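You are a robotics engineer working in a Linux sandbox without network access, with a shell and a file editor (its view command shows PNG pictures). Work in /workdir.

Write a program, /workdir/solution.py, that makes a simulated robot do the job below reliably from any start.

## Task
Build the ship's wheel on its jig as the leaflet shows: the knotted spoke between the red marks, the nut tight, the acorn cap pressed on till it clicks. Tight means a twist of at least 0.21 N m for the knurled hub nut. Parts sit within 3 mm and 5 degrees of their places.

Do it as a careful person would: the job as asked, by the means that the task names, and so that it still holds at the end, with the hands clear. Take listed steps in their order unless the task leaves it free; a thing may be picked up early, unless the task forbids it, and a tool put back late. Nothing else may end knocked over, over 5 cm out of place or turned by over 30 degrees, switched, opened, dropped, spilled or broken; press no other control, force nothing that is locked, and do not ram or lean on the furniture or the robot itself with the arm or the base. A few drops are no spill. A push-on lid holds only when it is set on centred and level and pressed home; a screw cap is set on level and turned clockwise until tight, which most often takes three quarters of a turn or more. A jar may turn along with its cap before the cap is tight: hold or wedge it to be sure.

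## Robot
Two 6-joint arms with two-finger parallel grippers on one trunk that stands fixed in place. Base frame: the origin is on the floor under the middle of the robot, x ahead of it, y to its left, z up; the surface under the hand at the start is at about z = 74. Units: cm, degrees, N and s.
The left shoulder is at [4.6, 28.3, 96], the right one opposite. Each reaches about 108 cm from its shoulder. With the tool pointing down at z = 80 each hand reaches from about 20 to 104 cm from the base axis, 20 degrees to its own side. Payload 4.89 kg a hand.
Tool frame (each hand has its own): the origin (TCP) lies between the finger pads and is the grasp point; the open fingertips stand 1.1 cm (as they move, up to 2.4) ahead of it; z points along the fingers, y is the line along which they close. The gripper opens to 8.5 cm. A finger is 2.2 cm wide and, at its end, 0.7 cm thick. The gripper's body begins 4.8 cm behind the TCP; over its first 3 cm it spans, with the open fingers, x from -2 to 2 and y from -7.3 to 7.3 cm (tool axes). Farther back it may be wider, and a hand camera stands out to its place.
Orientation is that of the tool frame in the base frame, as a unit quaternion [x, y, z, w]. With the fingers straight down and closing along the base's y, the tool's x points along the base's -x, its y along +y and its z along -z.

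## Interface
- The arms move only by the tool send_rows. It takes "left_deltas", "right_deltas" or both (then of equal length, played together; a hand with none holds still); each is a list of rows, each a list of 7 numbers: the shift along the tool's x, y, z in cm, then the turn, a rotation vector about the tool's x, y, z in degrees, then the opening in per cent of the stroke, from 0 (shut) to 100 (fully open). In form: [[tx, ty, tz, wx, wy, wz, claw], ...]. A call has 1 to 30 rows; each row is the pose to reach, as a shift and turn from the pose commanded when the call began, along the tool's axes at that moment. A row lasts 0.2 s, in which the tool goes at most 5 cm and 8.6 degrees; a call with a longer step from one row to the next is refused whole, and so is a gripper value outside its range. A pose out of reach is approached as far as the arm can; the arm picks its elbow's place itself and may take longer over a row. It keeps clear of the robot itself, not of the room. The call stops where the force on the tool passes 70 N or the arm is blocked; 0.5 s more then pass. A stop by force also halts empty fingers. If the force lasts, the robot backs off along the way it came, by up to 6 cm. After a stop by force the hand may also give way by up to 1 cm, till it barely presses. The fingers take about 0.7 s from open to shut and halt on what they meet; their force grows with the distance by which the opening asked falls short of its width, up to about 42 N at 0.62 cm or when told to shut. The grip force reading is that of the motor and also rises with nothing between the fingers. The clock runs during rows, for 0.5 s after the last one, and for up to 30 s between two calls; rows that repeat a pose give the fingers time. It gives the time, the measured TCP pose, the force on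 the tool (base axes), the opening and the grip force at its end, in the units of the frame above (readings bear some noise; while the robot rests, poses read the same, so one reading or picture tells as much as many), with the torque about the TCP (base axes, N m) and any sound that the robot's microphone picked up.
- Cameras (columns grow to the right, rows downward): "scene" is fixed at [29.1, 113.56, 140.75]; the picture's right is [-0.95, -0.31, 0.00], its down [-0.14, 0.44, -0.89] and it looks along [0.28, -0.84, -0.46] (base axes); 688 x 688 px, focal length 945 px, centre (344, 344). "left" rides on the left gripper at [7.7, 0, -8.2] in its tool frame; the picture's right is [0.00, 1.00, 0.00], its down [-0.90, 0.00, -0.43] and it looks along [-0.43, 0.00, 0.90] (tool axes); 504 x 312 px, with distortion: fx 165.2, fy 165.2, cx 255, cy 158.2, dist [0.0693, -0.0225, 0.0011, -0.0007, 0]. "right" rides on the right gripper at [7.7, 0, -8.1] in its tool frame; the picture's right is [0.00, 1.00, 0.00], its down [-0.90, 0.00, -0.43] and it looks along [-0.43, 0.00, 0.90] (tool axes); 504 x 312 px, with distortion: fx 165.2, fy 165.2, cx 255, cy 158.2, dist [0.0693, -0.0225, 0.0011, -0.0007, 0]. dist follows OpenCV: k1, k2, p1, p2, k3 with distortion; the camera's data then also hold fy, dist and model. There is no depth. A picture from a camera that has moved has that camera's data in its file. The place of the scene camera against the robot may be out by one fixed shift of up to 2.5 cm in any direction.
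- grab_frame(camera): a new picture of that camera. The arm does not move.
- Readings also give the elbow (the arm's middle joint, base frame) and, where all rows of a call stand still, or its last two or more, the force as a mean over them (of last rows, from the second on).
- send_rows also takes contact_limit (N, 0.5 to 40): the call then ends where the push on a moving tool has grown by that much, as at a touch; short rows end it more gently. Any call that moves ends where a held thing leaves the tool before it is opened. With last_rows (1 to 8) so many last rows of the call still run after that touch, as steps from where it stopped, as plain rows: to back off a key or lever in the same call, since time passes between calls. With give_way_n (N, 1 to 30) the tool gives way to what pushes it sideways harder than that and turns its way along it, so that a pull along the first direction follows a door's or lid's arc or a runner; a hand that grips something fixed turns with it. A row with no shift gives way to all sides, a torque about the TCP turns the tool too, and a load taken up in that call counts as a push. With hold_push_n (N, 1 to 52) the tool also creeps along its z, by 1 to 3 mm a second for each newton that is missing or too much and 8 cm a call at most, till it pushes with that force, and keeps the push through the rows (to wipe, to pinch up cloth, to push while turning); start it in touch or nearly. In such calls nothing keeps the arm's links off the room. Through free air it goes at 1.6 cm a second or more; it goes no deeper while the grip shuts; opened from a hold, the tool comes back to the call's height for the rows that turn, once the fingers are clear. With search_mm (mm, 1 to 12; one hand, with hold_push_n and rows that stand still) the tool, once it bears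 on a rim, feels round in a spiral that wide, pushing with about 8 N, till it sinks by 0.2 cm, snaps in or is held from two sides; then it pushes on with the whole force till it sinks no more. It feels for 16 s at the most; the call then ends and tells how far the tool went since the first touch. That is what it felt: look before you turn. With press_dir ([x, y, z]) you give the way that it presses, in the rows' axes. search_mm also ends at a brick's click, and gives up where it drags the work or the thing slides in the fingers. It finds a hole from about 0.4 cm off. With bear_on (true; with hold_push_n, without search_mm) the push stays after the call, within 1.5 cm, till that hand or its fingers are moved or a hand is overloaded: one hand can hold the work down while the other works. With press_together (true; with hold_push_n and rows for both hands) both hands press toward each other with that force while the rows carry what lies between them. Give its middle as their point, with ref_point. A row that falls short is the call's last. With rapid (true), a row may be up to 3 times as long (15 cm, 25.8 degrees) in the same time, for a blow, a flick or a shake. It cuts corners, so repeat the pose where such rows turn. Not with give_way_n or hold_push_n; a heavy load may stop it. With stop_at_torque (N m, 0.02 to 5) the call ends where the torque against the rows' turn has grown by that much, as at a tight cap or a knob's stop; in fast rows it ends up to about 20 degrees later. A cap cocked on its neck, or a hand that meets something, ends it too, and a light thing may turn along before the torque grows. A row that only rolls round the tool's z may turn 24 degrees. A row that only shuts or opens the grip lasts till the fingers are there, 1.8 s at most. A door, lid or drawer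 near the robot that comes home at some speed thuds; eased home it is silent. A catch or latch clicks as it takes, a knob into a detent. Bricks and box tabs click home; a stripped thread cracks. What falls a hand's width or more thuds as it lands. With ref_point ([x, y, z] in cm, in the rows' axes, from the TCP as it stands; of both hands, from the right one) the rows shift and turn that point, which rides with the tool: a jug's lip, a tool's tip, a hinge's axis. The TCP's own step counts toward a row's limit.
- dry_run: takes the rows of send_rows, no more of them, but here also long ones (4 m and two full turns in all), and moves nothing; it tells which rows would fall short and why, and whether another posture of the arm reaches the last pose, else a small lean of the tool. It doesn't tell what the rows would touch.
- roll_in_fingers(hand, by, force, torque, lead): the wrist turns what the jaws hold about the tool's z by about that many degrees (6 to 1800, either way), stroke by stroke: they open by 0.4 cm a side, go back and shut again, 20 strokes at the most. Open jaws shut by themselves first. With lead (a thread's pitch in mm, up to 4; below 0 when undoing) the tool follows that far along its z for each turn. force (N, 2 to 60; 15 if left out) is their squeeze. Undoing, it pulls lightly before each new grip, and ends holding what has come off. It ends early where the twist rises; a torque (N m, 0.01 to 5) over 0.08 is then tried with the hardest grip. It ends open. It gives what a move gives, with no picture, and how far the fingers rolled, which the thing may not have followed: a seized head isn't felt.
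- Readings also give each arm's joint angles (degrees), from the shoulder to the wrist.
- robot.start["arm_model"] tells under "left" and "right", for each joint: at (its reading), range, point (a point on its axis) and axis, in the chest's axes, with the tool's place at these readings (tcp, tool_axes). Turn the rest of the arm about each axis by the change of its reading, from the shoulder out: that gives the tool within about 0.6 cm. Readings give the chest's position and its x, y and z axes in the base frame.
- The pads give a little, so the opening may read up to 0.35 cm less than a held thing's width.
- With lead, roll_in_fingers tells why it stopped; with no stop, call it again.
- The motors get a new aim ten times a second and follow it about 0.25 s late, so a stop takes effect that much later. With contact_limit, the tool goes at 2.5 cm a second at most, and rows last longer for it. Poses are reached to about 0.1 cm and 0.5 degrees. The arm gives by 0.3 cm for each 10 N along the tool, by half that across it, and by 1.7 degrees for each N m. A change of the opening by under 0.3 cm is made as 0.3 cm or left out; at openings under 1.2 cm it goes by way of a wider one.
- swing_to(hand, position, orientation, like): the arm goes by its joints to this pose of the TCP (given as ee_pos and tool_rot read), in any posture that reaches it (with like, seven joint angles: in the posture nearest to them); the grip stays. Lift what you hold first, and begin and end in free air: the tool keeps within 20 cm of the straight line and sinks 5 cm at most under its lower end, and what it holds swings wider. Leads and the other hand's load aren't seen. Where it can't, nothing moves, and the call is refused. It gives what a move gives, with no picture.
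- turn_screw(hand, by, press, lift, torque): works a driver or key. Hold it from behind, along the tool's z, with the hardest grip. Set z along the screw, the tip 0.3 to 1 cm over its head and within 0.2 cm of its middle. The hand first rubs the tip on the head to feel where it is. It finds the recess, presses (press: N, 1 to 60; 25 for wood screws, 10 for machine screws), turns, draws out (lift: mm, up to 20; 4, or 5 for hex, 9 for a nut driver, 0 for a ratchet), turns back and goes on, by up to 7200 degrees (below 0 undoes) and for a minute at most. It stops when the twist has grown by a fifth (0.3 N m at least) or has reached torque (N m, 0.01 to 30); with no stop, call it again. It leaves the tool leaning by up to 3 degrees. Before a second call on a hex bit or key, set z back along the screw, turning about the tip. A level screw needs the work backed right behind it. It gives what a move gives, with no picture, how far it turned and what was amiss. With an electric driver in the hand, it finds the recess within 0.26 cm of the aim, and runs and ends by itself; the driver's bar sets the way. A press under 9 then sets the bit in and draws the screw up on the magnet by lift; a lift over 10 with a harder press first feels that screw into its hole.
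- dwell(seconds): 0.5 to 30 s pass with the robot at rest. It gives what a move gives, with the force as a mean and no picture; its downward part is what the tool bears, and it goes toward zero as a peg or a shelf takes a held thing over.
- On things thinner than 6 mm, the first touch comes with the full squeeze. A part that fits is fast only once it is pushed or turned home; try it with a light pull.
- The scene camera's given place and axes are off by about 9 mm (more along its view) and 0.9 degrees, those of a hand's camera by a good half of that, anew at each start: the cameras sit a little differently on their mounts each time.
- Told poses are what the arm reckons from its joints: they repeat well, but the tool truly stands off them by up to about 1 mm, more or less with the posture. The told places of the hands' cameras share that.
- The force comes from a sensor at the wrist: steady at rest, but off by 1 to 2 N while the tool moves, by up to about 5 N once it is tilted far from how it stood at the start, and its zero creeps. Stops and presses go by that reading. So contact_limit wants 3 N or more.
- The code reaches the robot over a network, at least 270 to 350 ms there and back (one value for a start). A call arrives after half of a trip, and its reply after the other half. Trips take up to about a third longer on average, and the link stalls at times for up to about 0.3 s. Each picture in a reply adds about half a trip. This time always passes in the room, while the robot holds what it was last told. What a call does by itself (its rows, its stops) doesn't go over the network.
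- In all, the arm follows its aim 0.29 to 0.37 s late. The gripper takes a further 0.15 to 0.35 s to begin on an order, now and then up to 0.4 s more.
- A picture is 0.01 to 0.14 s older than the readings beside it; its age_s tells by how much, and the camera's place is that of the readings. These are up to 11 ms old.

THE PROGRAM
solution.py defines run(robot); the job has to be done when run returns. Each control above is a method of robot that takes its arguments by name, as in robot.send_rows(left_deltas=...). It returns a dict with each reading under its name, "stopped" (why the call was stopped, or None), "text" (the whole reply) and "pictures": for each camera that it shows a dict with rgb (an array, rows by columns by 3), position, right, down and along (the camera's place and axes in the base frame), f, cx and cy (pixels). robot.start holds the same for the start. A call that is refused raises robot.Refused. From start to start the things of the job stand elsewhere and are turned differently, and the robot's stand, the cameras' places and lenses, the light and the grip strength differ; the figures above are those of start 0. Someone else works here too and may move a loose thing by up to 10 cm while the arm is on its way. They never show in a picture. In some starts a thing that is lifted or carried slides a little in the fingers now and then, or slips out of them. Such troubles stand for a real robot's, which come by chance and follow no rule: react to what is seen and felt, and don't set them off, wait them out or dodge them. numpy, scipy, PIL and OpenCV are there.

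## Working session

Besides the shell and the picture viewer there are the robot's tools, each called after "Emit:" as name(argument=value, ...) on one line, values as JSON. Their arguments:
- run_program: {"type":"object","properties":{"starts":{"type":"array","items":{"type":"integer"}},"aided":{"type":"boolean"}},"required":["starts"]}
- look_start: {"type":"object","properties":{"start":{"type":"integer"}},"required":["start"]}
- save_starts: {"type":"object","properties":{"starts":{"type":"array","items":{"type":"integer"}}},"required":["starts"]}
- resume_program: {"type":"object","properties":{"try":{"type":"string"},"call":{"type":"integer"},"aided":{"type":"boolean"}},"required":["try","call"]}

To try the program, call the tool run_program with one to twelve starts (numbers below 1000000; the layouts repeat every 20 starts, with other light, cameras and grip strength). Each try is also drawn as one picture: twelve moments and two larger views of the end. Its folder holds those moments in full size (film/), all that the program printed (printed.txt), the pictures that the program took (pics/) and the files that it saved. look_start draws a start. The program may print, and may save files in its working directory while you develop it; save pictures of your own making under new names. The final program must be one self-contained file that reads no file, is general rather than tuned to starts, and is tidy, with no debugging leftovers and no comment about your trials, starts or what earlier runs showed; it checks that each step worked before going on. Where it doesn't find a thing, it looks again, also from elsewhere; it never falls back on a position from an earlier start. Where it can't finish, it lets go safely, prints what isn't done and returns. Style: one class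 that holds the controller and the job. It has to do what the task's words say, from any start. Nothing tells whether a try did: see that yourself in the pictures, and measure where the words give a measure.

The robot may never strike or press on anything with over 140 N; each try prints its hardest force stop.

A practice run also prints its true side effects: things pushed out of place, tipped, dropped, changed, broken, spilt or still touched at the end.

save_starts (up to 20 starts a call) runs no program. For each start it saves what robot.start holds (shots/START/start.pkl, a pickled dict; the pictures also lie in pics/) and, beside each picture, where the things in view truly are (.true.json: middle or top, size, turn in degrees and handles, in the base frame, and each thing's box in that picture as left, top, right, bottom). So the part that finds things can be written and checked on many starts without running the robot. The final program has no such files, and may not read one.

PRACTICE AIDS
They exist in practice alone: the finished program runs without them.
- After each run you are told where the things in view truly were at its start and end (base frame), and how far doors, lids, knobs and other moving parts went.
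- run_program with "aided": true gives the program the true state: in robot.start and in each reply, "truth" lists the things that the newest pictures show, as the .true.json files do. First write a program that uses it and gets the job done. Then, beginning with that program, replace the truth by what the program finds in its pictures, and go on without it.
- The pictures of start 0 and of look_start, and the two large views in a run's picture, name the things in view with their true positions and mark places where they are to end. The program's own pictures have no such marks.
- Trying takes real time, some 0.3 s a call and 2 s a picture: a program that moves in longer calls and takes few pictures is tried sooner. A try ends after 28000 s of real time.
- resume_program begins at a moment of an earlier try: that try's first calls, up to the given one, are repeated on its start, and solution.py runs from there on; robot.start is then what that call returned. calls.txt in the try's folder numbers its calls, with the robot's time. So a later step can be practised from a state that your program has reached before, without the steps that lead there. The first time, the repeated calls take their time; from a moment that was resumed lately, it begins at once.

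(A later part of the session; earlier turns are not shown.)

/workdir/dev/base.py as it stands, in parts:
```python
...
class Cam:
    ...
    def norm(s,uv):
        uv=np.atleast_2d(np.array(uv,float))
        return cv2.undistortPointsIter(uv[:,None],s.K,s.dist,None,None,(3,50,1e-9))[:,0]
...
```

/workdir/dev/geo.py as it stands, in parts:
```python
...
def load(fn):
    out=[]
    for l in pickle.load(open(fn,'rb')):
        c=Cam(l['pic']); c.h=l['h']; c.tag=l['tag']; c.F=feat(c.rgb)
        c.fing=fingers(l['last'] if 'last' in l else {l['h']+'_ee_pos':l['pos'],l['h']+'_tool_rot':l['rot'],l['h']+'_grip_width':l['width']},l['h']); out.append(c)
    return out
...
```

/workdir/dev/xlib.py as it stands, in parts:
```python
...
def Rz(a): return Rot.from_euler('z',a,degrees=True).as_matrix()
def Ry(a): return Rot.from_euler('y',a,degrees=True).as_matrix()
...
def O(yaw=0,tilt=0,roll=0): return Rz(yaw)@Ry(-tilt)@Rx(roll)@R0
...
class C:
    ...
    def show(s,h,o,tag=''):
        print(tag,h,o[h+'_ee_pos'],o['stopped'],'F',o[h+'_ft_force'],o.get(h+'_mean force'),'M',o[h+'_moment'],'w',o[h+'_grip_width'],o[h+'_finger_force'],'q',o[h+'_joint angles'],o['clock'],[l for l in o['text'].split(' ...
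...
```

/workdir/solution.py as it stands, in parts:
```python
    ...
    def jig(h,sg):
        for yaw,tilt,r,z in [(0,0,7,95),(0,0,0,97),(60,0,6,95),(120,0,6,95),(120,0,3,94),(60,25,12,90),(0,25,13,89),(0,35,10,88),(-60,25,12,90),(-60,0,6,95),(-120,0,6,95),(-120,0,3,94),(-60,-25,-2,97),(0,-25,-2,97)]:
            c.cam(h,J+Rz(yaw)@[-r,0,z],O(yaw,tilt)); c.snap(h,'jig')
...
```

View /workdir/tmp/a.png

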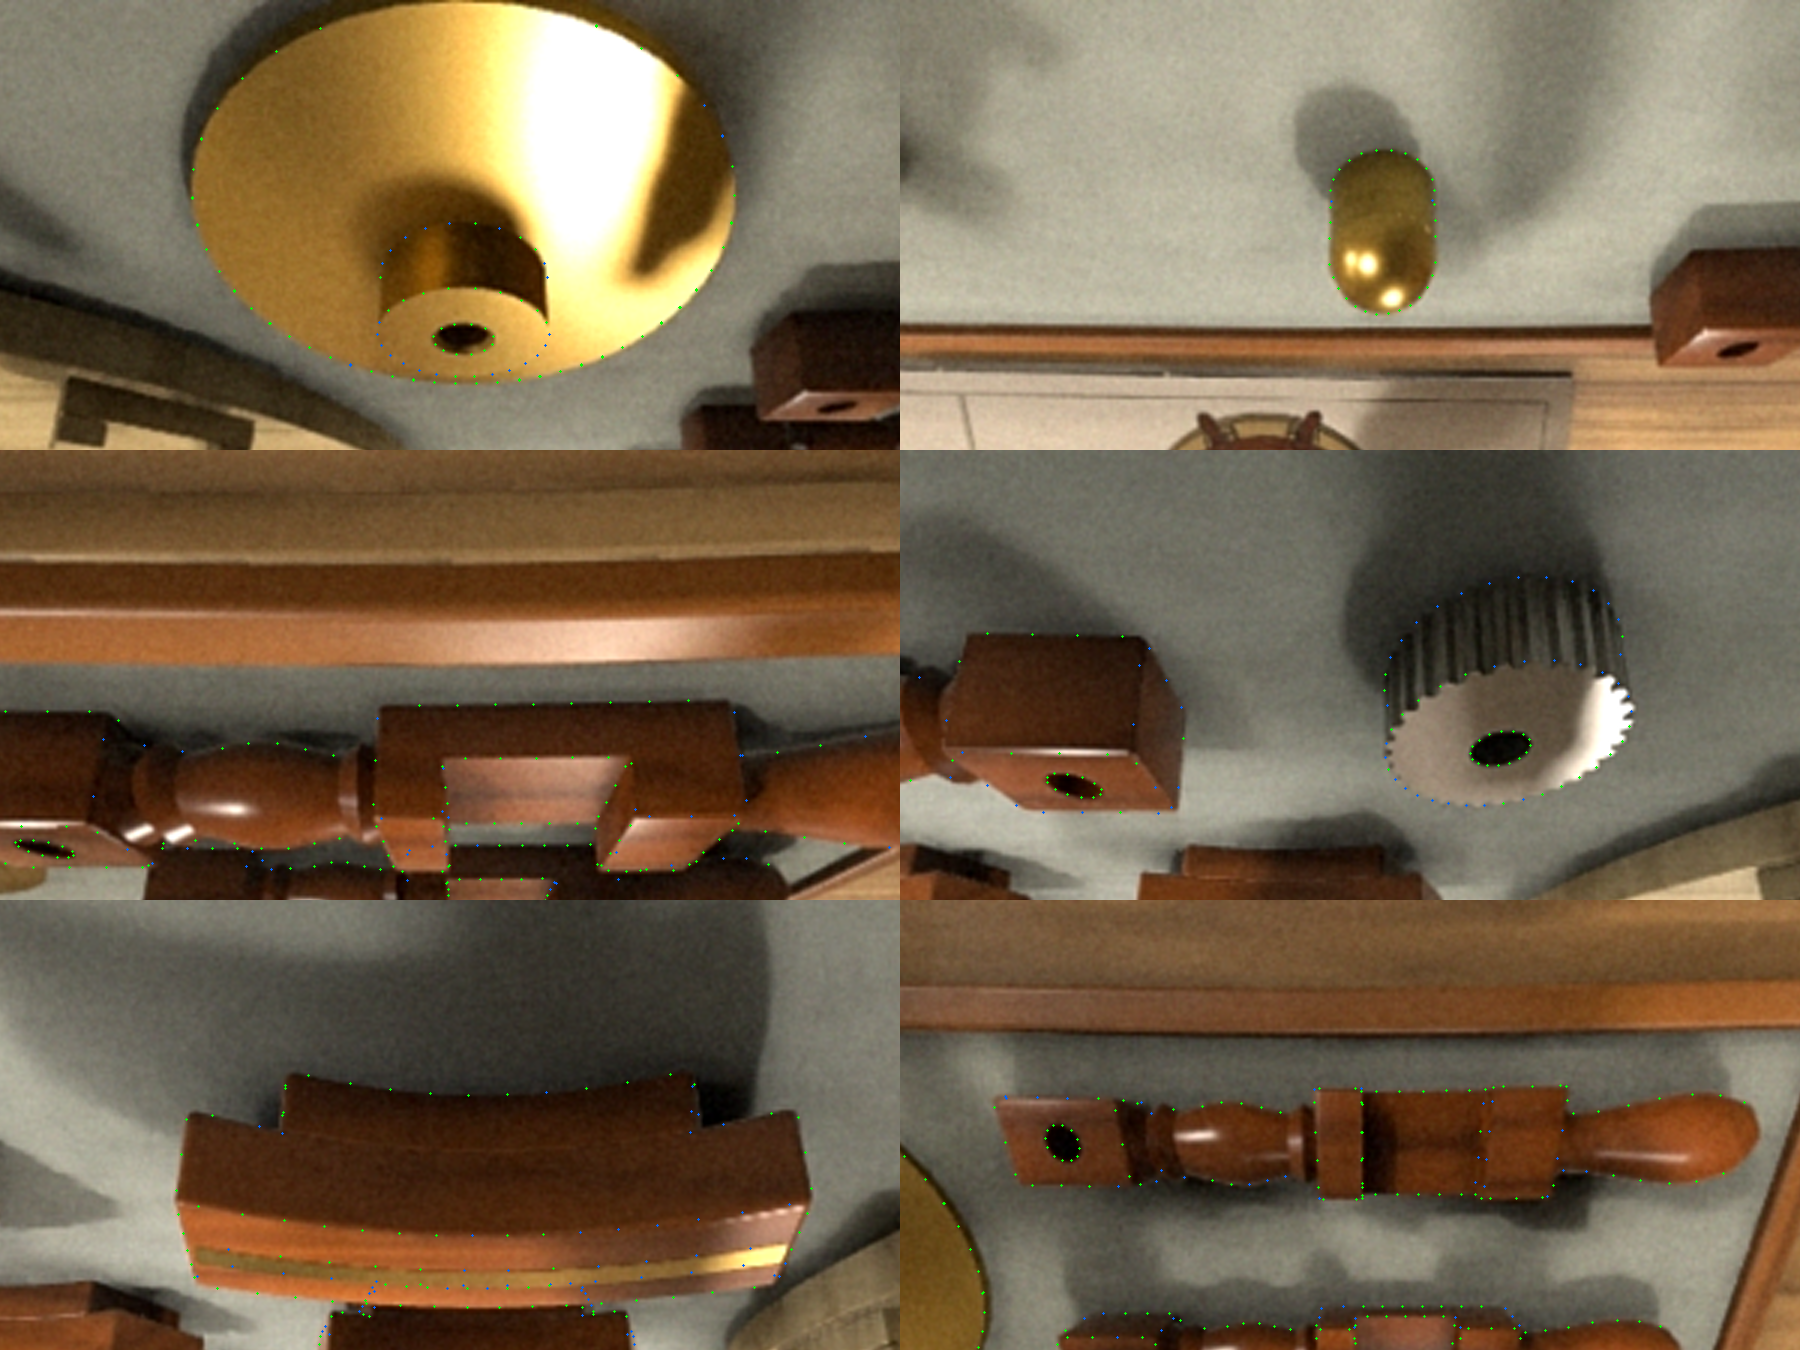

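```bash
cd /workdir; cat > dev/reach.py <<'E'
import pickle, numpy as np, sys
sys.path.insert(0,'/workdir/dev')
from xlib import *
s=pickle.load(open('/workdir/shots/0/start.pkl','rb'))
def arm(h):
    m=s['arm_model'][h]; P=np.array(m['point'])+s['chest position']; A=np.array(m['axis']); tcp=np.array(m['tcp'])+s['chest position']
    n=A[1]; flat=lambda v: v-n*(v@n)
    z=Rot.from_quat(s[h+'_tool_rot']).as_matrix()[:,2]
    w=P[6]+z*((P[5]-P[6])@z)
    return dict(base=np.r_[P[0][:2],P[1][2]],off=(w-P[0])@n,l1=np.linalg.norm(flat(P[3]-P[1])),l2=np.linalg.norm(flat(P[4]-P[3])),l3=np.linalg.norm(flat(w-P[4])),l4=(tcp-w)@z)
AR={h:arm(h) for h in('left','right')}
def stretch(h,p,R):
    a=AR[h]; w=np.array(p)-a['l4']*R[:,2]-a['base']; d=np.hypot(*w[:2]); ang=np.arctan2(w[1],w[0])-np.arcsin(a['off']/d)
    n=np.array([-np.sin(ang),np.cos(ang),0]); u=np.cross(R[:,2],n); u/=np.linalg.norm(u)
    v=w-a['l3']*u-a['off']*n
    roll=np.degrees(np.arctan2(R[:,1]@u,-R[:,0]@u))
    return np.linalg.norm(v),roll,np.degrees(ang)
if __name__=='__main__':
    print(AR)
    print(stretch('left',[71,6,86],O(90)),stretch('left',[66,6,83],O(0,30)),stretch('right',[65,-10,82],O(-90,30)))
    for J in [(85.5,10),(85.5,-10),(85.5,-5),(80.5,10),(80.5,0),(80.5,5),(75.5,-5),(75.5,0),(70.5,-10),(70.5,5)]:
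        print('J',J)
        def need(h,p,yaw):
            for t in range(0,60,5):
                for sg in(1,-1):
                    if stretch(h,p,O(yaw,sg*t))[0]<80.9: return t*sg
            return 99
        for h in('left','right'):
            print('  ',h[0],'spoke',[need(h,np.r_[J,80]+Rz(a)@[9.5,0,0],a) for a in range(0,360,45)],'rim',[need(h,np.r_[J,80]+Rz(a+22.5)@[10.6,0,0],a+112.5) for a in range(0,360,45)],'hub',need(h,np.r_[J,84],np.degrees(np.arctan2(J[1]-AR[h]['base'][1],J[0]-6))))
        def roll(h,p,yaw):
            for t in range(0,60,5):
                if stretch(h,p,Ry(-t)@O(yaw))[0]<80.9: return t
            return 99
        print('     pick roll: spokes',[roll('left',[J[0]+x,J[1]+29.7,78],90) for x in np.arange(7)*4.9-14.7],'rims',[roll('right',[J[0]+x+.35,J[1]+y,78],90) for y in(-21.5,-33.5) for x in(-5.4,.8,7,13.2)],'cap',roll('left',[J[0]+12.5,J[1]+16.5,78],0))
E
python3 dev/reach.py
```

```text
{'left': {'base': array([ 6.01, 41.99, 95.99]), 'off': np.float64(-13.398563000000005), 'l1': np.float64(42.49791841979134), 'l2': np.float64(39.19959298089517), 'l3': np.float64(10.004633492267613), 'l4': np.float64(24.209999999999994)}, 'right': {'base': array([  6.01, -42.01,  95.99]), 'off': np.float64(13.409267505167836), 'l1': np.float64(42.49773742720001), 'l2': np.float64(39.19257762327566), 'l3': np.float64(10.000096912138353), 'l4': np.float64(24.204020255878486)}}
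(np.float64(64.65021770878619), np.float64(-108.5862444140677), np.float64(-18.586244414067714)) (np.float64(49.645513915788335), np.float64(-21.088582699369127), np.float64(-24.00329135628671)) (np.float64(63.44794422683477), np.float64(119.71272064911788), np.float64(26.299827108143727))
J (85.5, 10)
   l spoke [10, 0, 0, 0, 0, 0, 0, 10] rim [-10, 0, 0, 0, 0, 0, 10, 99] hub 0
   r spoke [45, 40, 45, 99, 0, 0, 0, 99] rim [99, 99, -20, 0, 0, 0, 5, 35] hub 10
     pick roll: spokes [0, 0, 0, 0, 0, 0, 10] rims [0, 0, 5, 20, 0, 0, 0, 10] cap 5
J (85.5, -10)
   l spoke [45, 99, 0, 0, 0, 99, 45, 40] rim [-35, -5, 0, 0, 0, 20, 99, 99] hub 10
   r spoke [10, 10, 0, 0, 0, 0, 0, 0] rim [99, -10, 0, 0, 0, 0, 0, 10] hub 0
     pick roll: spokes [0, 0, 0, 0, 0, 5, 15] rims [0, 0, 0, 5, 0, 0, 0, 5] cap 20
J (85.5, -5)
   l spoke [30, 35, 0, 0, 0, 0, 30, 30] rim [-30, 0, 0, 0, 0, 10, 99, 99] hub 5
   r spoke [15, 15, 5, 0, 0, 0, 0, 0] rim [99, -20, 0, 0, 0, 0, 0, 15] hub 0
     pick roll: spokes [0, 0, 0, 0, 0, 0, 10] rims [0, 0, 0, 10, 0, 0, 0, 5] cap 15
J (80.5, 10)
   l spoke [0, 0, 0, 0, 0, 0, 0, 0] rim [0, 0, 0, 0, 0, 0, 0, 99] hub 0
   r spoke [25, 25, 20, 0, 0, 0, 0, 15] rim [99, 99, -10, 0, 0, 0, 0, 20] hub 0
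     pick roll: spokes [0, 0, 0, 0, 0, 0, 0] rims [0, 0, 0, 5, 0, 0, 0, 0] cap 0
J (80.5, 0)
   l spoke [10, 0, 0, 0, 0, 0, 0, 10] rim [-5, 0, 0, 0, 0, 0, 15, 99] hub 0
   r spoke [10, 10, 0, 0, 0, 0, 0, 0] rim [99, -15, 0, 0, 0, 0, 0, 5] hub 0
     pick roll: spokes [0, 0, 0, 0, 0, 0, 0] rims [0, 0, 0, 0, 0, 0, 0, 0] cap 0
J (80.5, 5)
   l spoke [5, 0, 0, 0, 0, 0, 0, 5] rim [0, 0, 0, 0, 0, 0, 0, 99] hub 0
   r spoke [15, 15, 10, 0, 0, 0, 0, 0] rim [99, -30, 0, 0, 0, 0, 0, 10] hub 0
     pick roll: spokes [0, 0, 0, 0, 0, 0, 0] rims [0, 0, 0, 5, 0, 0, 0, 0] cap 0
J (75.5, -5)
   l spoke [5, 0, 0, 0, 0, 0, 0, 5] rim [0, 0, 0, 0, 0, 0, 10, 99] hub 0
   r spoke [0, 0, 0, 0, 0, 0, 0, 0] rim [0, 0, 0, 0, 0, 0, 0, 0] hub 0
     pick roll: spokes [0, 0, 0, 0, 0, 0, 0] rims [0, 0, 0, 0, 0, 0, 0, 0] cap 0
J (75.5, 0)
   l spoke [0, 0, 0, 0, 0, 0, 0, 0] rim [0, 0, 0, 0, 0, 0, 0, -5] hub 0
   r spoke [0, 0, 0, 0, 0, 0, 0, 0] rim [5, 0, 0, 0, 0, 0, 0, 0] hub 0
     pick roll: spokes [0, 0, 0, 0, 0, 0, 0] rims [0, 0, 0, 0, 0, 0, 0, 0] cap 0
J (70.5, -10)
   l spoke [0, 0, 0, 0, 0, 0, 0, 5] rim [0, 0, 0, 0, 0, 0, 5, -20] hub 0
   r spoke [0, 0, 0, 0, 0, 0, 0, 0] rim [0, 0, 0, 0, 0, 0, 0, 0] hub 0
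     pick roll: spokes [0, 0, 0, 0, 0, 0, 0] rims [0, 0, 0, 0, 0, 0, 0, 0] cap 0
J (70.5, 5)
   l spoke [0, 0, 0, 0, 0, 0, 0, 0] rim [0, 0, 0, 0, 0, 0, 0, 0] hub 0
   r spoke [0, 0, 0, 0, 0, 0, 0, 0] rim [0, 0, 0, 0, 0, 0, 0, 0] hub 0
     pick roll: spokes [0, 0, 0, 0, 0, 0, 0] rims [0, 0, 0, 0, 0, 0, 0, 0] cap 0
```

```bash
cd /workdir; cat > dev/p1_shapes.py <<'E'
"""Builds the ship's wheel on its jig, in the order of the leaflet.

Each part is found by fitting its known edges to the hand cameras' pictures, is measured again in
the fingers right over its place, is lowered by feel, and is looked at once more after release.
Lengths are in cm, angles in degrees, poses are 4 x 4 matrices in the base frame.
"""
from itertools import product
from types import SimpleNamespace

import cv2
import numpy as np
from numpy.linalg import inv, norm
from scipy.optimize import least_squares
from scipy.spatial.transform import Rotation

HANDS = ("left", "right")
TABLE = 74.0            # rough height of the work top
TRAY = 1.2              # the tray's mat above the work top
JIG_HEIGHT = 1.4        # the jig's face above the mat
JIG_RADIUS = 13.5
SEAT = 0.8              # undersides of spokes and rim pieces above the jig's face
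PLATE_SEAT = 2.6        # underside of the hub plate above the jig's face
STUD_TOP = 6.55
STROKE = 8.5            # the gripper's full opening
FINGER_TIP = 2.4        # nearly shut fingertips ahead of the TCP


# ---------------------------------------------------------------- poses

def frame(position=(0, 0, 0), yaw=0.0, pitch=0.0, roll=0.0):
    pose = np.eye(4)
    pose[:3, :3] = Rotation.from_euler("ZYX", [yaw, pitch, roll], degrees=True).as_matrix()
    pose[:3, 3] = position
    return pose


def from_twist(twist):
    """The pose given by a shift and a rotation vector."""
    pose = np.eye(4)
    pose[:3, :3] = Rotation.from_rotvec(twist[3:6], degrees=True).as_matrix()
    pose[:3, 3] = twist[:3]
    return pose


def to_twist(pose):
    return np.r_[pose[:3, 3], Rotation.from_matrix(pose[:3, :3]).as_rotvec(degrees=True)]


def carry(pose, points):
    return np.asarray(points, float) @ pose[:3, :3].T + pose[:3, 3]


def raised(pose, height):
    return frame((0, 0, height)) @ pose


def heading(pose):
    """The turn about the vertical, taken from the y axis, which stays level when a tool tilts."""
    return np.degrees(np.arctan2(-pose[0, 1], pose[1, 1]))


def lean(pose):
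    return np.degrees(np.arccos(np.clip(pose[2, 2], -1, 1)))


def wrap(angle):
    return (angle + 180.0) % 360.0 - 180.0


def polar(radius, angle, height=0.0):
    return np.array([radius * np.cos(np.radians(angle)), radius * np.sin(np.radians(angle)), height])


DOWN = frame(pitch=180)


# ---------------------------------------------------------------- shapes of the parts
# edges: rows of a point and a tangent.  turned: outlines of round bodies, which depend on the eye.
# solids: convex bodies, each as ten bounding planes, that hide what lies behind them.

def line(a, b, count):
    a, b = np.array(a, float), np.array(b, float)
    along = (np.arange(count)[:, None] + 1.0) / (count + 1.0)
    return np.hstack([a + (b - a) * along, np.tile((b - a) / norm(b - a), (count, 1))])


def outline(corners, spacing):
    pairs = zip(corners, corners[1:] + corners[:1])
    return np.vstack([line(a, b, max(1, round(norm(np.subtract(a, b)) / spacing))) for a, b in pairs])


def arc(radius, height, count, start=0.0, end=360.0, centre=0.0):
    angles = start + (end - start) * (np.arange(count) + 0.5) / count
    return np.array([np.r_[polar(radius, a, height) + (centre, 0, 0), polar(1, a + 90)] for a in angles])


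def prism_edges(profile, half_width, spacing):
    """Edges of a profile in the xz plane that is drawn out along y."""
    sides = [outline([(x, y, z) for x, z in profile], spacing) for y in (-half_width, half_width)]
    count = max(1, round(2 * half_width / spacing))
    return np.vstack(sides + [line((x, -half_width, z), (x, half_width, z), count) for x, z in profile])


def block(low, high):
    planes = np.c_[np.vstack([np.eye(3), -np.eye(3)]), np.r_[high, np.negative(low)] - 0.03]
    return np.vstack([planes, planes[:4]])


def post(radius, bottom, top, centre=0.0):
    sides = [np.r_[polar(1, a), 0.92 * radius + centre * polar(1, a)[0]] for a in range(0, 360, 45)]
    return np.array(sides + [[0, 0, 1, top - 0.03], [0, 0, -1, -bottom - 0.03]])


def turned(origin, axis, stations, radii):
    radii = np.broadcast_to(radii, len(stations)).astype(float)
    return np.array(origin, float), np.array(axis, float), np.c_[stations, radii, np.gradient(radii, stations)]


def shape(edges, solids, round_bodies=()):
    return SimpleNamespace(edges=np.vstack(edges), solids=np.array(solids), turned=list(round_bodies))


def moved_solids(solids, pose):
    normals = solids[..., :3] @ pose[:3, :3].T
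    return np.concatenate([normals, (solids[..., 3] + normals @ pose[:3, 3])[..., None]], -1)


def moved(body, pose):
    turn = pose[:3, :3]
    return shape([np.hstack([carry(pose, body.edges[:, :3]), body.edges[:, 3:] @ turn.T])],
                 moved_solids(body.solids, pose),
                 [(carry(pose, origin), turn @ axis, profile) for origin, axis, profile in body.turned])


def joined(bodies):
    return shape([b.edges for b in bodies], np.vstack([b.solids for b in bodies]),
                 [t for b in bodies for t in b.turned])


def jig_shape():
    """Origin on the hub's axis at the jig's face, x toward the red marks."""
    fork = [(-1.78, 0), (1.78, 0), (1.78, 1.35), (1.06, 1.35), (1.06, 0.78), (-1.06, 0.78), (-1.06, 1.35), (-1.78, 1.35)]
    cradle = moved(shape([prism_edges(fork, 0.49, 0.7)],
                         [block((-1.78, -0.49, 0), (1.78, 0.49, 0.78)), block((1.06, -0.49, 0), (1.78, 0.49, 1.35)),
                          block((-1.78, -0.49, 0), (-1.06, 0.49, 1.35))]), frame((12.57, 0, 0), 90))
    pin = shape([np.zeros((0, 6))], [post(0.28, 0, 2.2, 3.4)], [turned((3.4, 0, 0), (0, 0, 1), [1.1, 1.4, 1.7], 0.28)])
    marks = [outline([(5.2, -1.55, 0), (7.77, 0, 0), (5.2, 1.55, 0)], 0.4)]
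    marks += [outline([(11.88, 1.91 * s, 0), (12.89, 1.91 * s, 0), (12.89, 4.0 * s, 0), (11.88, 4.0 * s, 0)], 0.4)
              for s in (-1, 1)]
    disc = shape([arc(JIG_RADIUS, 0, 160), arc(4.37, 0.72, 48), arc(4.39, 0, 48), arc(2.05, 2.41, 24)] + marks,
                 [post(JIG_RADIUS, -JIG_HEIGHT, 0), post(4.37, 0, 0.72), post(2.05, 0, 2.41), post(0.43, 0, STUD_TOP)],
                 [turned((0, 0, 0), (0, 0, 1), np.linspace(3.0, 6.2, 9), 0.39)])
    return joined([disc] + [moved(b, frame(yaw=a)) for a in range(0, 360, 45) for b in (cradle, pin)])


def spoke_shape(knotted):
    """As it lies on the wheel: origin on the hub's axis, level with the underside, x toward the handle."""
    notched = [(8.39, 0.05), (13.24, 0.05), (13.24, 1.8), (11.83, 1.8), (11.83, 0.91), (9.3, 0.91), (9.3, 1.8), (8.39, 1.8)]
    root = [(2.3, 0.05), (4.57, 0.05), (4.57, 1.8), (2.3, 1.8)]
    bodies = [turned((0, 0, 0.92), (1, 0, 0), [6.0, 6.4, 6.8, 7.2, 7.6], [0.70, 0.775, 0.775, 0.695, 0.615])]
    if not knotted:
        bodies.append(turned((0, 0, 0.92), (1, 0, 0), [13.7, 14.2, 14.8, 15.4, 16.0, 16.5, 17.0],
                             [0.54, 0.57, 0.66, 0.77, 0.83, 0.81, 0.675]))
    return shape([prism_edges(notched, 0.99, 0.45), prism_edges(root, 0.775, 0.45), arc(0.325, 1.8, 16, centre=3.4)],
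                 [block((2.3, -0.775, 0), (4.57, 0.775, 1.8)), block((8.39, -0.99, 0), (13.24, 0.99, 0.91)),
                  block((8.39, -0.99, 0), (9.3, 0.99, 1.8)), block((11.83, -0.99, 0), (13.24, 0.99, 1.8)),
                  block((4.5, -0.45, 0.45), (8.4, 0.45, 1.4)), block((13.2, -0.45, 0.45), (17.2, 0.45, 1.4))], bodies)


def rim_shape():
    """As it lies on the wheel: origin on the hub's axis, level with the underside, x through its middle."""
    inner, outer, lap, top, joint, shoulder = 9.39, 11.75, 0.95, 2.16, 0.09, 1.09

    def end(radius, setback):
        return 22.5 - np.degrees(np.arcsin(setback / radius))

    edges = [arc(r, top, 12, -21, 21) for r in (10.34, 10.85)]
    for r in (inner, outer):
        far, near = end(r, joint), end(r, shoulder)
        edges += [arc(r, top, 18, -far, far), arc(r, 0.05, 10, -near, near)]
        for s in (-1, 1):
            edges += [arc(r, lap, 2, s * near, s * far), line(polar(r, s * far, lap), polar(r, s * far, top), 3),
                      line(polar(r, s * near, 0), polar(r, s * near, lap), 2)]
    for s, (setback, z) in product((-1, 1), ((joint, top), (joint, lap), (shoulder, 0.05))):
        edges.append(line(polar(inner, s * end(inner, setback), z), polar(outer, s * end(outer, setback), z), 6))
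    solids = []
    for bottom, setback in ((lap, joint), (0, shoulder)):
        for a in (-16.9, -5.6, 5.6, 16.9):
            slab = moved_solids(block((inner + 0.02, -1.3, bottom), (outer - 0.08, 1.3, top)), frame(yaw=a))
            slab[6:8] = [np.r_[polar(1, s * 112.5), -setback - 0.03] for s in (-1, 1)]
            solids.append(slab)
    return shape(edges, solids)


def plate_shape():
    return shape([arc(4.22, 0.38, 56), arc(4.22, 0.05, 40), arc(1.42, 1.5, 24), arc(1.42, 0.45, 16), arc(0.5, 1.5, 16)],
                 [post(4.22, 0, 0.38), post(1.42, 0, 1.5)], [turned((0, 0, 0), (0, 0, 1), [0.7, 0.95, 1.2], 1.42)])


def nut_shape():
    return shape([arc(1.65, 1.2, 40), arc(1.65, 0.05, 32), arc(0.41, 1.2, 20)], [post(1.65, 0, 1.2)],
                 [turned((0, 0, 0), (0, 0, 1), [0.3, 0.6, 0.9], 1.68)])


def cap_shape():
    """The dome is a ball: a turned body without an axis of its own."""
    return shape([arc(0.88, 0.05, 24)], [post(0.88, 0, 1.3)],
                 [turned((0, 0, 0), (0, 0, 1), [0.3, 0.55, 0.8, 1.05], 0.88), turned((0, 0, 1.27), (0, 0, 0), [0, 1], 0.88)])


def gripper_solids(width):
    """What the fingers and their links hide, in the tool frame."""
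    half = width / 2
    tip = FINGER_TIP + 0.2 - 1.3 * (width / STROKE) ** 3
    return np.array([block((-1.3, half - 0.12, -3), (1.3, half + 1.5, tip)),
                     block((-1.3, -half - 1.5, -3), (1.3, 0.12 - half, tip)),
                     block((-2.3, -8, -12), (2.3, 8, tip - 3.9))])


def part_kind(body, middle, length, width, height, grip_at, grip_turns):
    return SimpleNamespace(shape=body, middle=np.array([middle, 0, height / 2]), length=length, width=width, height=height,
                           grip_at=grip_at, grip_turns=grip_turns, is_round=len(grip_turns) > 2)


JIG = jig_shape()
ANY_TURN = tuple(range(0, 360, 30))
KINDS = {
    "king spoke": part_kind(spoke_shape(True), 9.9, 15.4, 2.0, 1.8, 9.5, (0, 180)),
    "spoke": part_kind(spoke_shape(False), 9.9, 15.2, 2.0, 1.8, 9.5, (0, 180)),
    "rim piece": part_kind(rim_shape(), 10.25, 9.0, 2.4, 2.2, 10.55, (90, 270)),
    "hub plate": part_kind(plate_shape(), 0, 8.45, 2.85, 1.5, 0, ANY_TURN),
    "nut": part_kind(nut_shape(), 0, 3.4, 3.35, 1.2, 0, ANY_TURN),
    "cap": part_kind(cap_shape(), 0, 1.8, 1.8, 2.15, 0, ANY_TURN),
}
E
cat > dev/p2_vision.py <<'E'


# ---------------------------------------------------------------- fitting shapes to pictures

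def told_pose(picture):
    u, _, vt = np.linalg.svd(np.column_stack([picture["right"], picture["down"], picture["along"]]))
    pose = np.eye(4)
    pose[:3, :3] = u @ vt
    pose[:3, 3] = picture["position"]
    return pose


def make_view(picture, correction, mount, width):
    """A hand camera's picture with its corrected pose and the channels that edges are sought in."""
    told = told_pose(picture)
    rgb = np.asarray(picture["rgb"], np.float32)
    gain = 110.0 / max(np.percentile(rgb[:200].mean(2), 70), 20.0)
    channels = gain * np.dstack([rgb.mean(2), 1.6 * (rgb[..., 0] - rgb[..., 1]), rgb[..., 1] - rgb[..., 2]])
    tool = told @ inv(mount)
    return SimpleNamespace(told=told, pose=told @ correction, tool=tool, rgb=rgb * np.float32(gain),
                           channels=channels.astype(np.float32), dist=np.array(picture.get("dist", np.zeros(5)), float),
                           focal=np.array([picture["f"], picture.get("fy", picture["f"])]),
                           centre=np.array([picture["cx"], picture["cy"]]) - 0.5,
                           fingers=moved_solids(gripper_solids(width), tool))


def project(view, points):
    """Pixels of points; what is behind the camera or far off its axis lands outside the picture."""
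    local = (points - view.pose[:3, 3]) @ view.pose[:3, :3]
    depth = np.maximum(local[..., 2], 1e-3)
    x, y = local[..., 0] / depth, local[..., 1] / depth
    k1, k2, p1, p2, k3 = view.dist
    r2 = np.minimum(x * x + y * y, 2.8)
    radial = 1 + r2 * (k1 + r2 * (k2 + r2 * k3))
    pixels = np.stack([x * radial + 2 * p1 * x * y + p2 * (r2 + 2 * x * x),
                       y * radial + 2 * p2 * x * y + p1 * (r2 + 2 * y * y)], -1) * view.focal + view.centre
    return np.where((r2 < 2.8)[..., None], pixels, -50.0)


def inside(view, pixels, margin=4):
    return np.all((pixels > margin) & (pixels < np.array(view.rgb.shape[1::-1]) - 1 - margin), -1)


def sample(image, pixels, mode=cv2.INTER_LINEAR):
    pixels = np.asarray(pixels, np.float32)
    return cv2.remap(image, pixels[..., 0], pixels[..., 1], mode, borderMode=cv2.BORDER_REPLICATE)


def hidden(points, eye, solids):
    covered = np.zeros(len(points), bool)
    for first in range(0, len(solids), 16):
        planes = solids[first:first + 16]
        normals = planes[..., :3].reshape(-1, 3).T
        room = planes[..., 3].ravel() - points @ normals
        rate = (eye - points) @ normals
        rate[np.abs(rate) < 1e-9] = 1e-9
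        at, rate = (room / rate).reshape(len(points), len(planes), 10), rate.reshape(len(points), len(planes), 10)
        covered |= (np.where(rate < 0, at, 0).max(2) < np.where(rate > 0, at, 1).min(2)).any(1)
    return covered


def contour(origin, axis, profile, eye):
    """Where the lines of sight graze a turned body."""
    station, radius, slope = profile.T
    ball = not axis.any()
    height = (eye - origin) @ axis
    toward = eye - origin - height * axis
    distance = norm(toward) + 1e-9
    toward = toward / distance
    side = np.cross((0, 0, 1) if ball else axis, toward) + 1e-9
    side /= norm(side)
    if ball:
        up, sine = np.cross(toward, side), radius[0] / distance
        a = np.linspace(0.1, np.pi - 0.1, 16)[:, None]
        ring = sine * toward + np.sqrt(1 - sine * sine) * (np.cos(a) * side + np.sin(a) * up)
        return np.hstack([origin + radius[0] * ring, np.cos(a) * up - np.sin(a) * side])
    cosine = (radius + slope * (height - station)) / distance
    rows = []
    for sign in (-1, 1):
        out = cosine[:, None] * toward + sign * np.sqrt(np.maximum(1 - cosine ** 2, 0))[:, None] * side
        rows.append(np.hstack([origin + station[:, None] * axis + radius[:, None] * out,
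                               axis + slope[:, None] * out])[np.abs(cosine) < 1])
    return np.vstack(rows)


def visible_edges(view, body, pose, blockers=()):
    """The edge samples of a body, in its own frame, that this view can show."""
    to_body = inv(pose)
    eye = carry(to_body, view.pose[:3, 3])
    edges = np.vstack([body.edges] + [contour(*t, eye) for t in body.turned])
    edges = edges[inside(view, project(view, carry(pose, edges[:, :3])))]
    for solids in [body.solids] + [moved_solids(s, to_body) for s in (view.fingers, *blockers)]:
        edges = edges[~hidden(edges[:, :3], eye, solids)]
    return edges


def pixel_normals(view, points, tangents):
    pixels = project(view, points)
    along = project(view, points + 0.01 * tangents) - pixels
    along /= norm(along, axis=-1, keepdims=True) + 1e-12
    return pixels, np.stack([-along[..., 1], along[..., 0]], -1)


def nearest_edges(view, pixels, normals, reach):
    """For each pixel, the offset along its normal of the likeliest edge, and how clear that edge is."""
    count = 2 * int(np.ceil(2.2 * reach + 1.5))
    steps = 0.5 * np.arange(-count, count + 1)
    across = pixels[:, None] + steps[:, None] * normals[:, None]
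    along = (normals[:, ::-1] * (1, -1))[:, None]
    values = sum(sample(view.channels, across + k * along, cv2.INTER_CUBIC) for k in (-1, 0, 1)) / 3
    slope = norm(values[:, 3:] + values[:, 2:-1] - values[:, 1:-2] - values[:, :-3], axis=2) / 2
    steps = (steps[3:] + steps[:-3]) / 2
    peak = (slope[:, 1:-1] >= slope[:, 2:]) & (slope[:, 1:-1] > slope[:, :-2])
    merit = np.sqrt(slope[:, 1:-1]) * peak * np.exp(-0.5 * (steps[1:-1] / reach) ** 2)
    row, best = np.arange(len(pixels)), merit.argmax(1) + 1
    before, top, after = slope[row, best - 1], slope[row, best], slope[row, best + 1]
    between = np.clip(0.5 * (before - after) / np.minimum(before - 2 * top + after, -1e-6), -0.5, 0.5)
    return steps[best] + 0.5 * between, np.clip((top - 5) / 15, 0, 1) * (merit.max(1) > 0)


def fit(view, body, pose, pivot, slack, blockers=(), reaches=(3, 2, 1.4, 1, 0.8), start=np.zeros(6)):
    """Moves a body till its edges lie on the picture's.

    It shifts along and turns about the axes of pivot, each as freely as slack says. The result's
    match is the share of its visible edges that the picture bears out.
    """
    local, twist = inv(pivot) @ pose, np.array(start, float)
    stiffness = np.diag(1.0 / np.square(slack))
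    for reach in reaches:
        now = pivot @ from_twist(twist) @ local
        edges = visible_edges(view, body, now, blockers)
        if len(edges) < 12:
            return SimpleNamespace(pose=now, match=0.0, count=len(edges))
        points = carry(now, edges[:, :3])
        pixels, normals = pixel_normals(view, points, edges[:, 3:] @ now[:3, :3].T)
        offset, clear = nearest_edges(view, pixels, normals, reach)
        pull = np.column_stack([((project(view, points + 1e-3 * axis) - pixels) * normals).sum(1) / 1e-3
                                for axis in pivot[:3, :3].T])
        lever = carry(inv(pivot), points) - twist[:3]
        jacobian = np.hstack([pull, np.radians(np.cross(lever, pull))])
        step = np.zeros(6)
        for _ in range(6):
            weight = 2.0 * clear / (1 + ((jacobian @ step - offset) / (0.4 * reach)) ** 2)
            step = np.linalg.solve(jacobian.T @ (jacobian * weight[:, None]) + stiffness,
                                   jacobian.T @ (weight * offset) - stiffness @ twist)
        twist += step
    match = np.mean(np.minimum(2 * clear, 1) * (np.abs(jacobian @ step - offset) < 0.6))
    return SimpleNamespace(pose=pivot @ from_twist(twist) @ local, match=float(match), count=len(edges))


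def search(view, body, pose, pivot, slack, spans, blockers=(), tries=4):
    """As fit, from the most promising of a grid of twists; spans holds the values of each component."""
    twists = np.array(list(product(*spans)), float)
    edges = visible_edges(view, body, pose, blockers)
    if len(edges) < 12:
        return fit(view, body, pose, pivot, slack, blockers)
    edges = edges[::1 + len(edges) // 120]
    local = inv(pivot) @ pose
    turns = pivot[:3, :3] @ Rotation.from_rotvec(twists[:, 3:], degrees=True).as_matrix()
    points = carry(local, edges[:, :3]) @ turns.transpose(0, 2, 1) + carry(pivot, twists[:, :3])[:, None]
    pixels, normals = pixel_normals(view, points, edges[:, 3:] @ local[:3, :3].T @ turns.transpose(0, 2, 1))
    smooth = cv2.GaussianBlur(view.channels, (0, 0), 1.0)
    slope = norm(sample(smooth, pixels + 1.3 * normals) - sample(smooth, pixels - 1.3 * normals), axis=2)
    merit = (np.minimum(slope, 30) * inside(view, pixels)).mean(1)
    step = np.array([abs(span[1] - span[0]) if len(span) > 1 else 1.0 for span in spans])
    results = [fit(view, body, pose, pivot, slack, blockers)]
    for _ in range(tries):
        best = twists[merit.argmax()]
        results.append(fit(view, body, pose, pivot, slack, blockers, (2, 1.4, 1, 0.8), best))
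        merit[np.all(np.abs(twists - best) < 1.5 * step, 1)] = 0
    return max(results, key=lambda result: result.match * min(result.count, len(edges)))


def span(half, step):
    return np.arange(-half, half + step / 2, step)


# ---------------------------------------------------------------- finding things in a view from above

CELL = 0.2


def plan_view(view, centre, half_size, height):
    """The picture as seen from straight above, if all of it lay at this height. Rows run along x."""
    x, y = np.meshgrid(centre[0] + span(half_size[0], CELL), centre[1] + span(half_size[1], CELL), indexing="ij")
    points = np.dstack([x, y, np.full_like(x, height)])
    pixels = project(view, points)
    coarse = points[::3, ::3]
    covered = hidden(coarse.reshape(-1, 3), view.pose[:3, 3], view.fingers).reshape(coarse.shape[:2])
    covered = np.kron(cv2.dilate(covered.astype(np.uint8), np.ones((3, 3))), np.ones((3, 3)))[:x.shape[0], :x.shape[1]]
    colour = np.log(sample(cv2.GaussianBlur(view.rgb, (0, 0), 0.6), pixels) + 8)
    return SimpleNamespace(points=points, seen=inside(view, pixels, 2) & (covered == 0), light=colour.mean(2),
                           red=colour[..., 0] - colour[..., 1], yellow=colour[..., 1] - colour[..., 2])


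def ring(inner, outer):
    axis = span(CELL * np.ceil(outer / CELL), CELL)
    radius = np.hypot(*np.meshgrid(axis, axis))
    return ((radius >= inner) & (radius <= outer)).astype(np.float32)


def mean_under(plan, values, kernel, least=0.6):
    """The mean of the seen values under a kernel, at each cell; nan where too little is seen."""
    kernel = kernel / kernel.sum()
    share, total = (cv2.filter2D(image.astype(np.float32), -1, kernel, borderType=cv2.BORDER_CONSTANT)
                    for image in (plan.seen, values * plan.seen))
    return np.where(share > least, total / np.maximum(share, 1e-3), np.nan)


def peaks(score, least, spacing, most):
    score, found = np.nan_to_num(score, nan=-9.0).astype(np.float32), []
    while len(found) < most and score.max() > least:
        cell = np.unravel_index(score.argmax(), score.shape)
        found.append(cell)
        cv2.circle(score, (int(cell[1]), int(cell[0])), int(spacing / CELL), -9.0, -1)
    return found


def find_jig(view, near, half_size):
    """The jig's pose: a warm disc on a grey mat, turned so that its red marks match. None if it isn't there."""
    plan = plan_view(view, near, (half_size, half_size), near[2])
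    warm = np.minimum(plan.yellow + plan.red, np.percentile((plan.yellow + plan.red)[plan.seen], 15) + 0.4)
    score = mean_under(plan, warm, ring(11.5, 13.2), 0.45) - mean_under(plan, warm, ring(13.8, 15.5), 0.45)
    marks = np.array([(5.8, -0.6, 0), (5.8, 0.6, 0), (6.6, 0, 0), (12.4, 3, 0), (12.4, -3, 0)])
    for cell in peaks(score, 0.12, 5, 3):
        centre = plan.points[cell]
        poses = [frame(centre, yaw) for yaw in range(0, 360, 2)]
        spots = np.array([carry(pose, marks) for pose in poses])
        redness = sample(plan.red * plan.seen, ((spots - plan.points[0, 0])[..., 1::-1]) / CELL).mean(1)
        pose = poses[redness.argmax()]
        found = fit(view, JIG, pose, pose, (1, 1, 1, 1, 1, 3), reaches=(5, 4, 3, 2, 1.4, 1, 0.8))
        if found.match > 0.4 and redness.max() > np.median(redness) + 0.15:
            return found.pose
    return None


def footprint(name):
    """Corners of a wooden part's outline from above, about its middle."""
    if name == "rim piece":
        corners = [polar(r, a)[:2] for r, angles in ((9.4, span(22, 5.5)), (11.75, -span(22, 5.5))) for a in angles]
    else:
        half = [(2.3, 0.8), (4.6, 0.8), (5, 0.6), (6.6, 0.8), (8.3, 0.6), (8.4, 1), (13.2, 1), (13.3, 0.55), (16.2, 0.85), (17.5, 0.4)]
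        corners = half + [(x, -y) for x, y in half[::-1]]
    return np.array(corners) - KINDS[name].middle[:2]


def wood_guesses(plan, wood, name):
    """Places and turns at which the outline of a wooden part fits the wood-coloured cells."""
    size = 2 * int((KINDS[name].length / 2 + 1.5) / CELL) + 1
    scores, yaws = [], range(0, 360 if name == "rim piece" else 180, 6)
    for yaw in yaws:
        corners = footprint(name) @ frame(yaw=yaw)[:2, :2].T / CELL + size // 2
        core = cv2.fillPoly(np.zeros((size, size), np.float32), [np.int32(16 * corners[:, ::-1])], 1.0, shift=4)
        around = cv2.dilate(core, np.uint8(ring(0, 1.0))) - cv2.dilate(core, np.uint8(ring(0, 0.3)))
        scores.append(mean_under(plan, wood, core, 0.75) - 0.8 * mean_under(plan, wood, around))
    scores = np.nan_to_num(scores, nan=-9.0)
    return [(plan.points[cell], yaws[scores[:, cell[0], cell[1]].argmax()]) for cell in peaks(scores.max(0), 0.42, 2.2, 14)]


def mat_colours(plan, jig):
    """Each cell's colour against that of the mat round the jig."""
    radius = norm(plan.points[..., :2] - jig[:2, 3], axis=2)
    close = plan.seen & (radius > JIG_RADIUS + 0.7) & (radius < 2 * JIG_RADIUS)
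    if close.sum() < 200:
        close = plan.seen
    warm = plan.red + plan.yellow
    mat = close & (warm < np.percentile(warm[close], 25))
    return (plan.red - np.median(plan.red[mat]), plan.yellow - np.median(plan.yellow[mat]),
            plan.light - np.percentile(plan.light[mat], 70))


def part_guesses(plan, jig, names):
    """Rough places and turns of things that look like these parts."""
    red, yellow, light = mat_colours(plan, jig)
    off_jig = norm(plan.points[..., :2] - jig[:2, 3], axis=2) > JIG_RADIUS
    glare = np.clip((light - 0.3) / 0.15, 0, 1) * off_jig
    wood = np.maximum(np.clip((red - 0.3 * yellow - 0.12) / 0.2, 0, 1), glare)
    brass = np.maximum(np.clip((yellow - 0.7 * red - 0.15) / 0.2, 0, 1), glare)
    guesses = []
    for name in {"spoke" if "spoke" in name else name for name in names}:
        if name == "nut":
            bright = mean_under(plan, light, ring(0.6, 1.3)) - mean_under(plan, light, ring(0, 0.25))
            cells = peaks(bright - 3 * mean_under(plan, np.maximum(red, yellow), ring(0.6, 1.3)), 0.25, 1.5, 3)
        elif KINDS[name].is_round:
            radius = KINDS[name].length / 2
            cells = peaks(mean_under(plan, brass, ring(0, radius))
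                          - mean_under(plan, np.maximum(brass, wood), ring(radius + 0.5, radius + 1.3)), 0.4, radius + 1, 3)
        else:
            guesses += [(name, *guess) for guess in wood_guesses(plan, wood, name)]
            continue
        guesses += [(name, plan.points[cell], 0) for cell in cells]
    return guesses


def has_knot(view, pose):
    """Whether most of a spoke's handle is pale cord rather than wood."""
    def redness(stations):
        spots = np.array([[(x, y, 1.5) for x in stations] for y in span(0.45, 0.15)])
        colour = np.log(sample(view.rgb, project(view, carry(pose, spots))) + 8)
        return colour[..., 0] - colour[..., 1]
    return np.median(redness(np.linspace(14.6, 16.2, 9))) < 0.55 * np.percentile(redness(np.linspace(5.8, 8.0, 9)), 70)


def lying_pose(name, middle, yaw, floor):
    return frame((middle[0], middle[1], floor), yaw) @ frame((-KINDS[name].middle[0], 0, 0))


def fit_lying(view, name, pose, spread=0.6, blockers=()):
    """Fits a part that rests on something level near this pose."""
    kind = KINDS[name]
    pivot = frame(carry(pose, kind.middle), heading(pose))
    turns = [0] if kind.is_round else span(10 * spread, 2)
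    spans = (span(spread, 0.15), span(spread, 0.15), [0], [0], [0], turns)
    return search(view, kind.shape, pose, pivot, (1, 1, 0.04, 0.3, 0.3, 1e-3 if kind.is_round else 10), spans, blockers, 2)
E
cat > dev/t1.py <<'E'
import pickle,time,sys
exec(open('/workdir/dev/p1_shapes.py').read()+open('/workdir/dev/p2_vision.py').read())
def overlay(view,items,sc=3):
    im=cv2.resize(np.clip(view.rgb*1.2,0,255).astype(np.uint8),None,fx=sc,fy=sc,interpolation=cv2.INTER_CUBIC)
    for body,pose,col,*bl in items:
        e=visible_edges(view,body,pose,bl[0] if bl else ())
        for a in project(view,carry(pose,e[:,:3])): cv2.circle(im,tuple(((a+.5)*sc-.5).round().astype(int).tolist()),1,col,-1)
    return im[:,:,::-1]
def tool(last,h):
    T=np.eye(4); T[:3,:3]=Rotation.from_quat(last[h+'_tool_rot']).as_matrix(); T[:3,3]=last[h+'_ee_pos']; return T
if __name__=='__main__':
  for i in range(20):
    s=pickle.load(open(f'/workdir/shots/{i}/start.pkl','rb'))
    for h in HANDS:
        p=s['pictures'][h]; v=make_view(p,np.eye(4),inv(tool(s,h))@told_pose(p),8.5)
        t=time.time(); J=find_jig(v,(75,0,76.6),40)
        print(i,h,None if J is None else (to_twist(J).round(1),round(fit(v,JIG,J,J,(1,1,1,1,1,1)).match,2)),round(time.time()-t,2))
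E
python3 dev/t1.py
```

```text
0 left (array([70.6,  5.5, 76.1,  0.4,  0.2,  0. ]), 0.8) 0.2
0 right (array([70.1,  5.2, 77.6,  0.4,  0.4,  5.3]), 0.59) 0.16
1 left (array([ 70.2, -10.2,  76.7,   0. ,  -0.1,  -0.7]), 0.74) 0.18
1 right None 0.19
2 left (array([70.2,  4.8, 77.4, -0. ,  0.2,  0.2]), 0.63) 0.16
2 right None 0.25
3 left (array([70.7, -0.2, 77.1,  0.3, -0.2,  0.4]), 0.77) 0.16
3 right None 0.18
4 left None 0.22
4 right (array([70.7, -5.2, 76.2, -0.1,  0.5, -0.5]), 0.8) 0.15
5 left (array([66. ,  0.3, 76.1,  0.7,  0.1,  0.2]), 0.78) 0.15
5 right (array([65.8,  0.3, 76.3,  0.2, -0.1, -0.4]), 0.73) 0.15
6 left (array([71. ,  4.2, 76.9,  0.1, -0.1, -0.2]), 0.83) 0.15
6 right (array([70.6,  5.2, 76. ,  0.2,  0.3, -0.1]), 0.74) 0.15
7 left None 0.23
7 right None 0.15
8 left None 0.23
8 right (array([75.2, -5.1, 77.4,  0.2,  0. , -0.2]), 0.73) 0.16
9 left None 0.19
9 right None 0.19
10 left None 0.22
10 right None 0.22
11 left (array([75.3,  0. , 77.4,  0.4, -0.3,  0.1]), 0.76) 0.15
11 right None 0.18
12 left (array([75.3,  0.5, 76.9,  0. ,  0.2,  0.4]), 0.76) 0.15
12 right (array([75.3, -1. , 75.8, -0.5, -0. ,  0.1]), 0.75) 0.16
13 left None 0.17
13 right None 0.16
14 left None 0.18
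14 right None 0.17
15 left None 0.12
15 right (array([ 70.7, -10.3,  76.8,  -0.2,   0. ,  -0. ]), 0.81) 0.16
16 left (array([65.3, -4.8, 75.9,  0.7,  0.6, -0. ]), 0.79) 0.16
16 right (array([66.5, -5.2, 76.2,  0. , -0.4, -0.5]), 0.82) 0.16
17 left None 0.23
17 right None 0.23
18 left None 0.23
18 right None 0.23
19 left (array([70. , -4.1, 77.2,  0.1, -0. , -0. ]), 0.87) 0.16
19 right None 0.2
```

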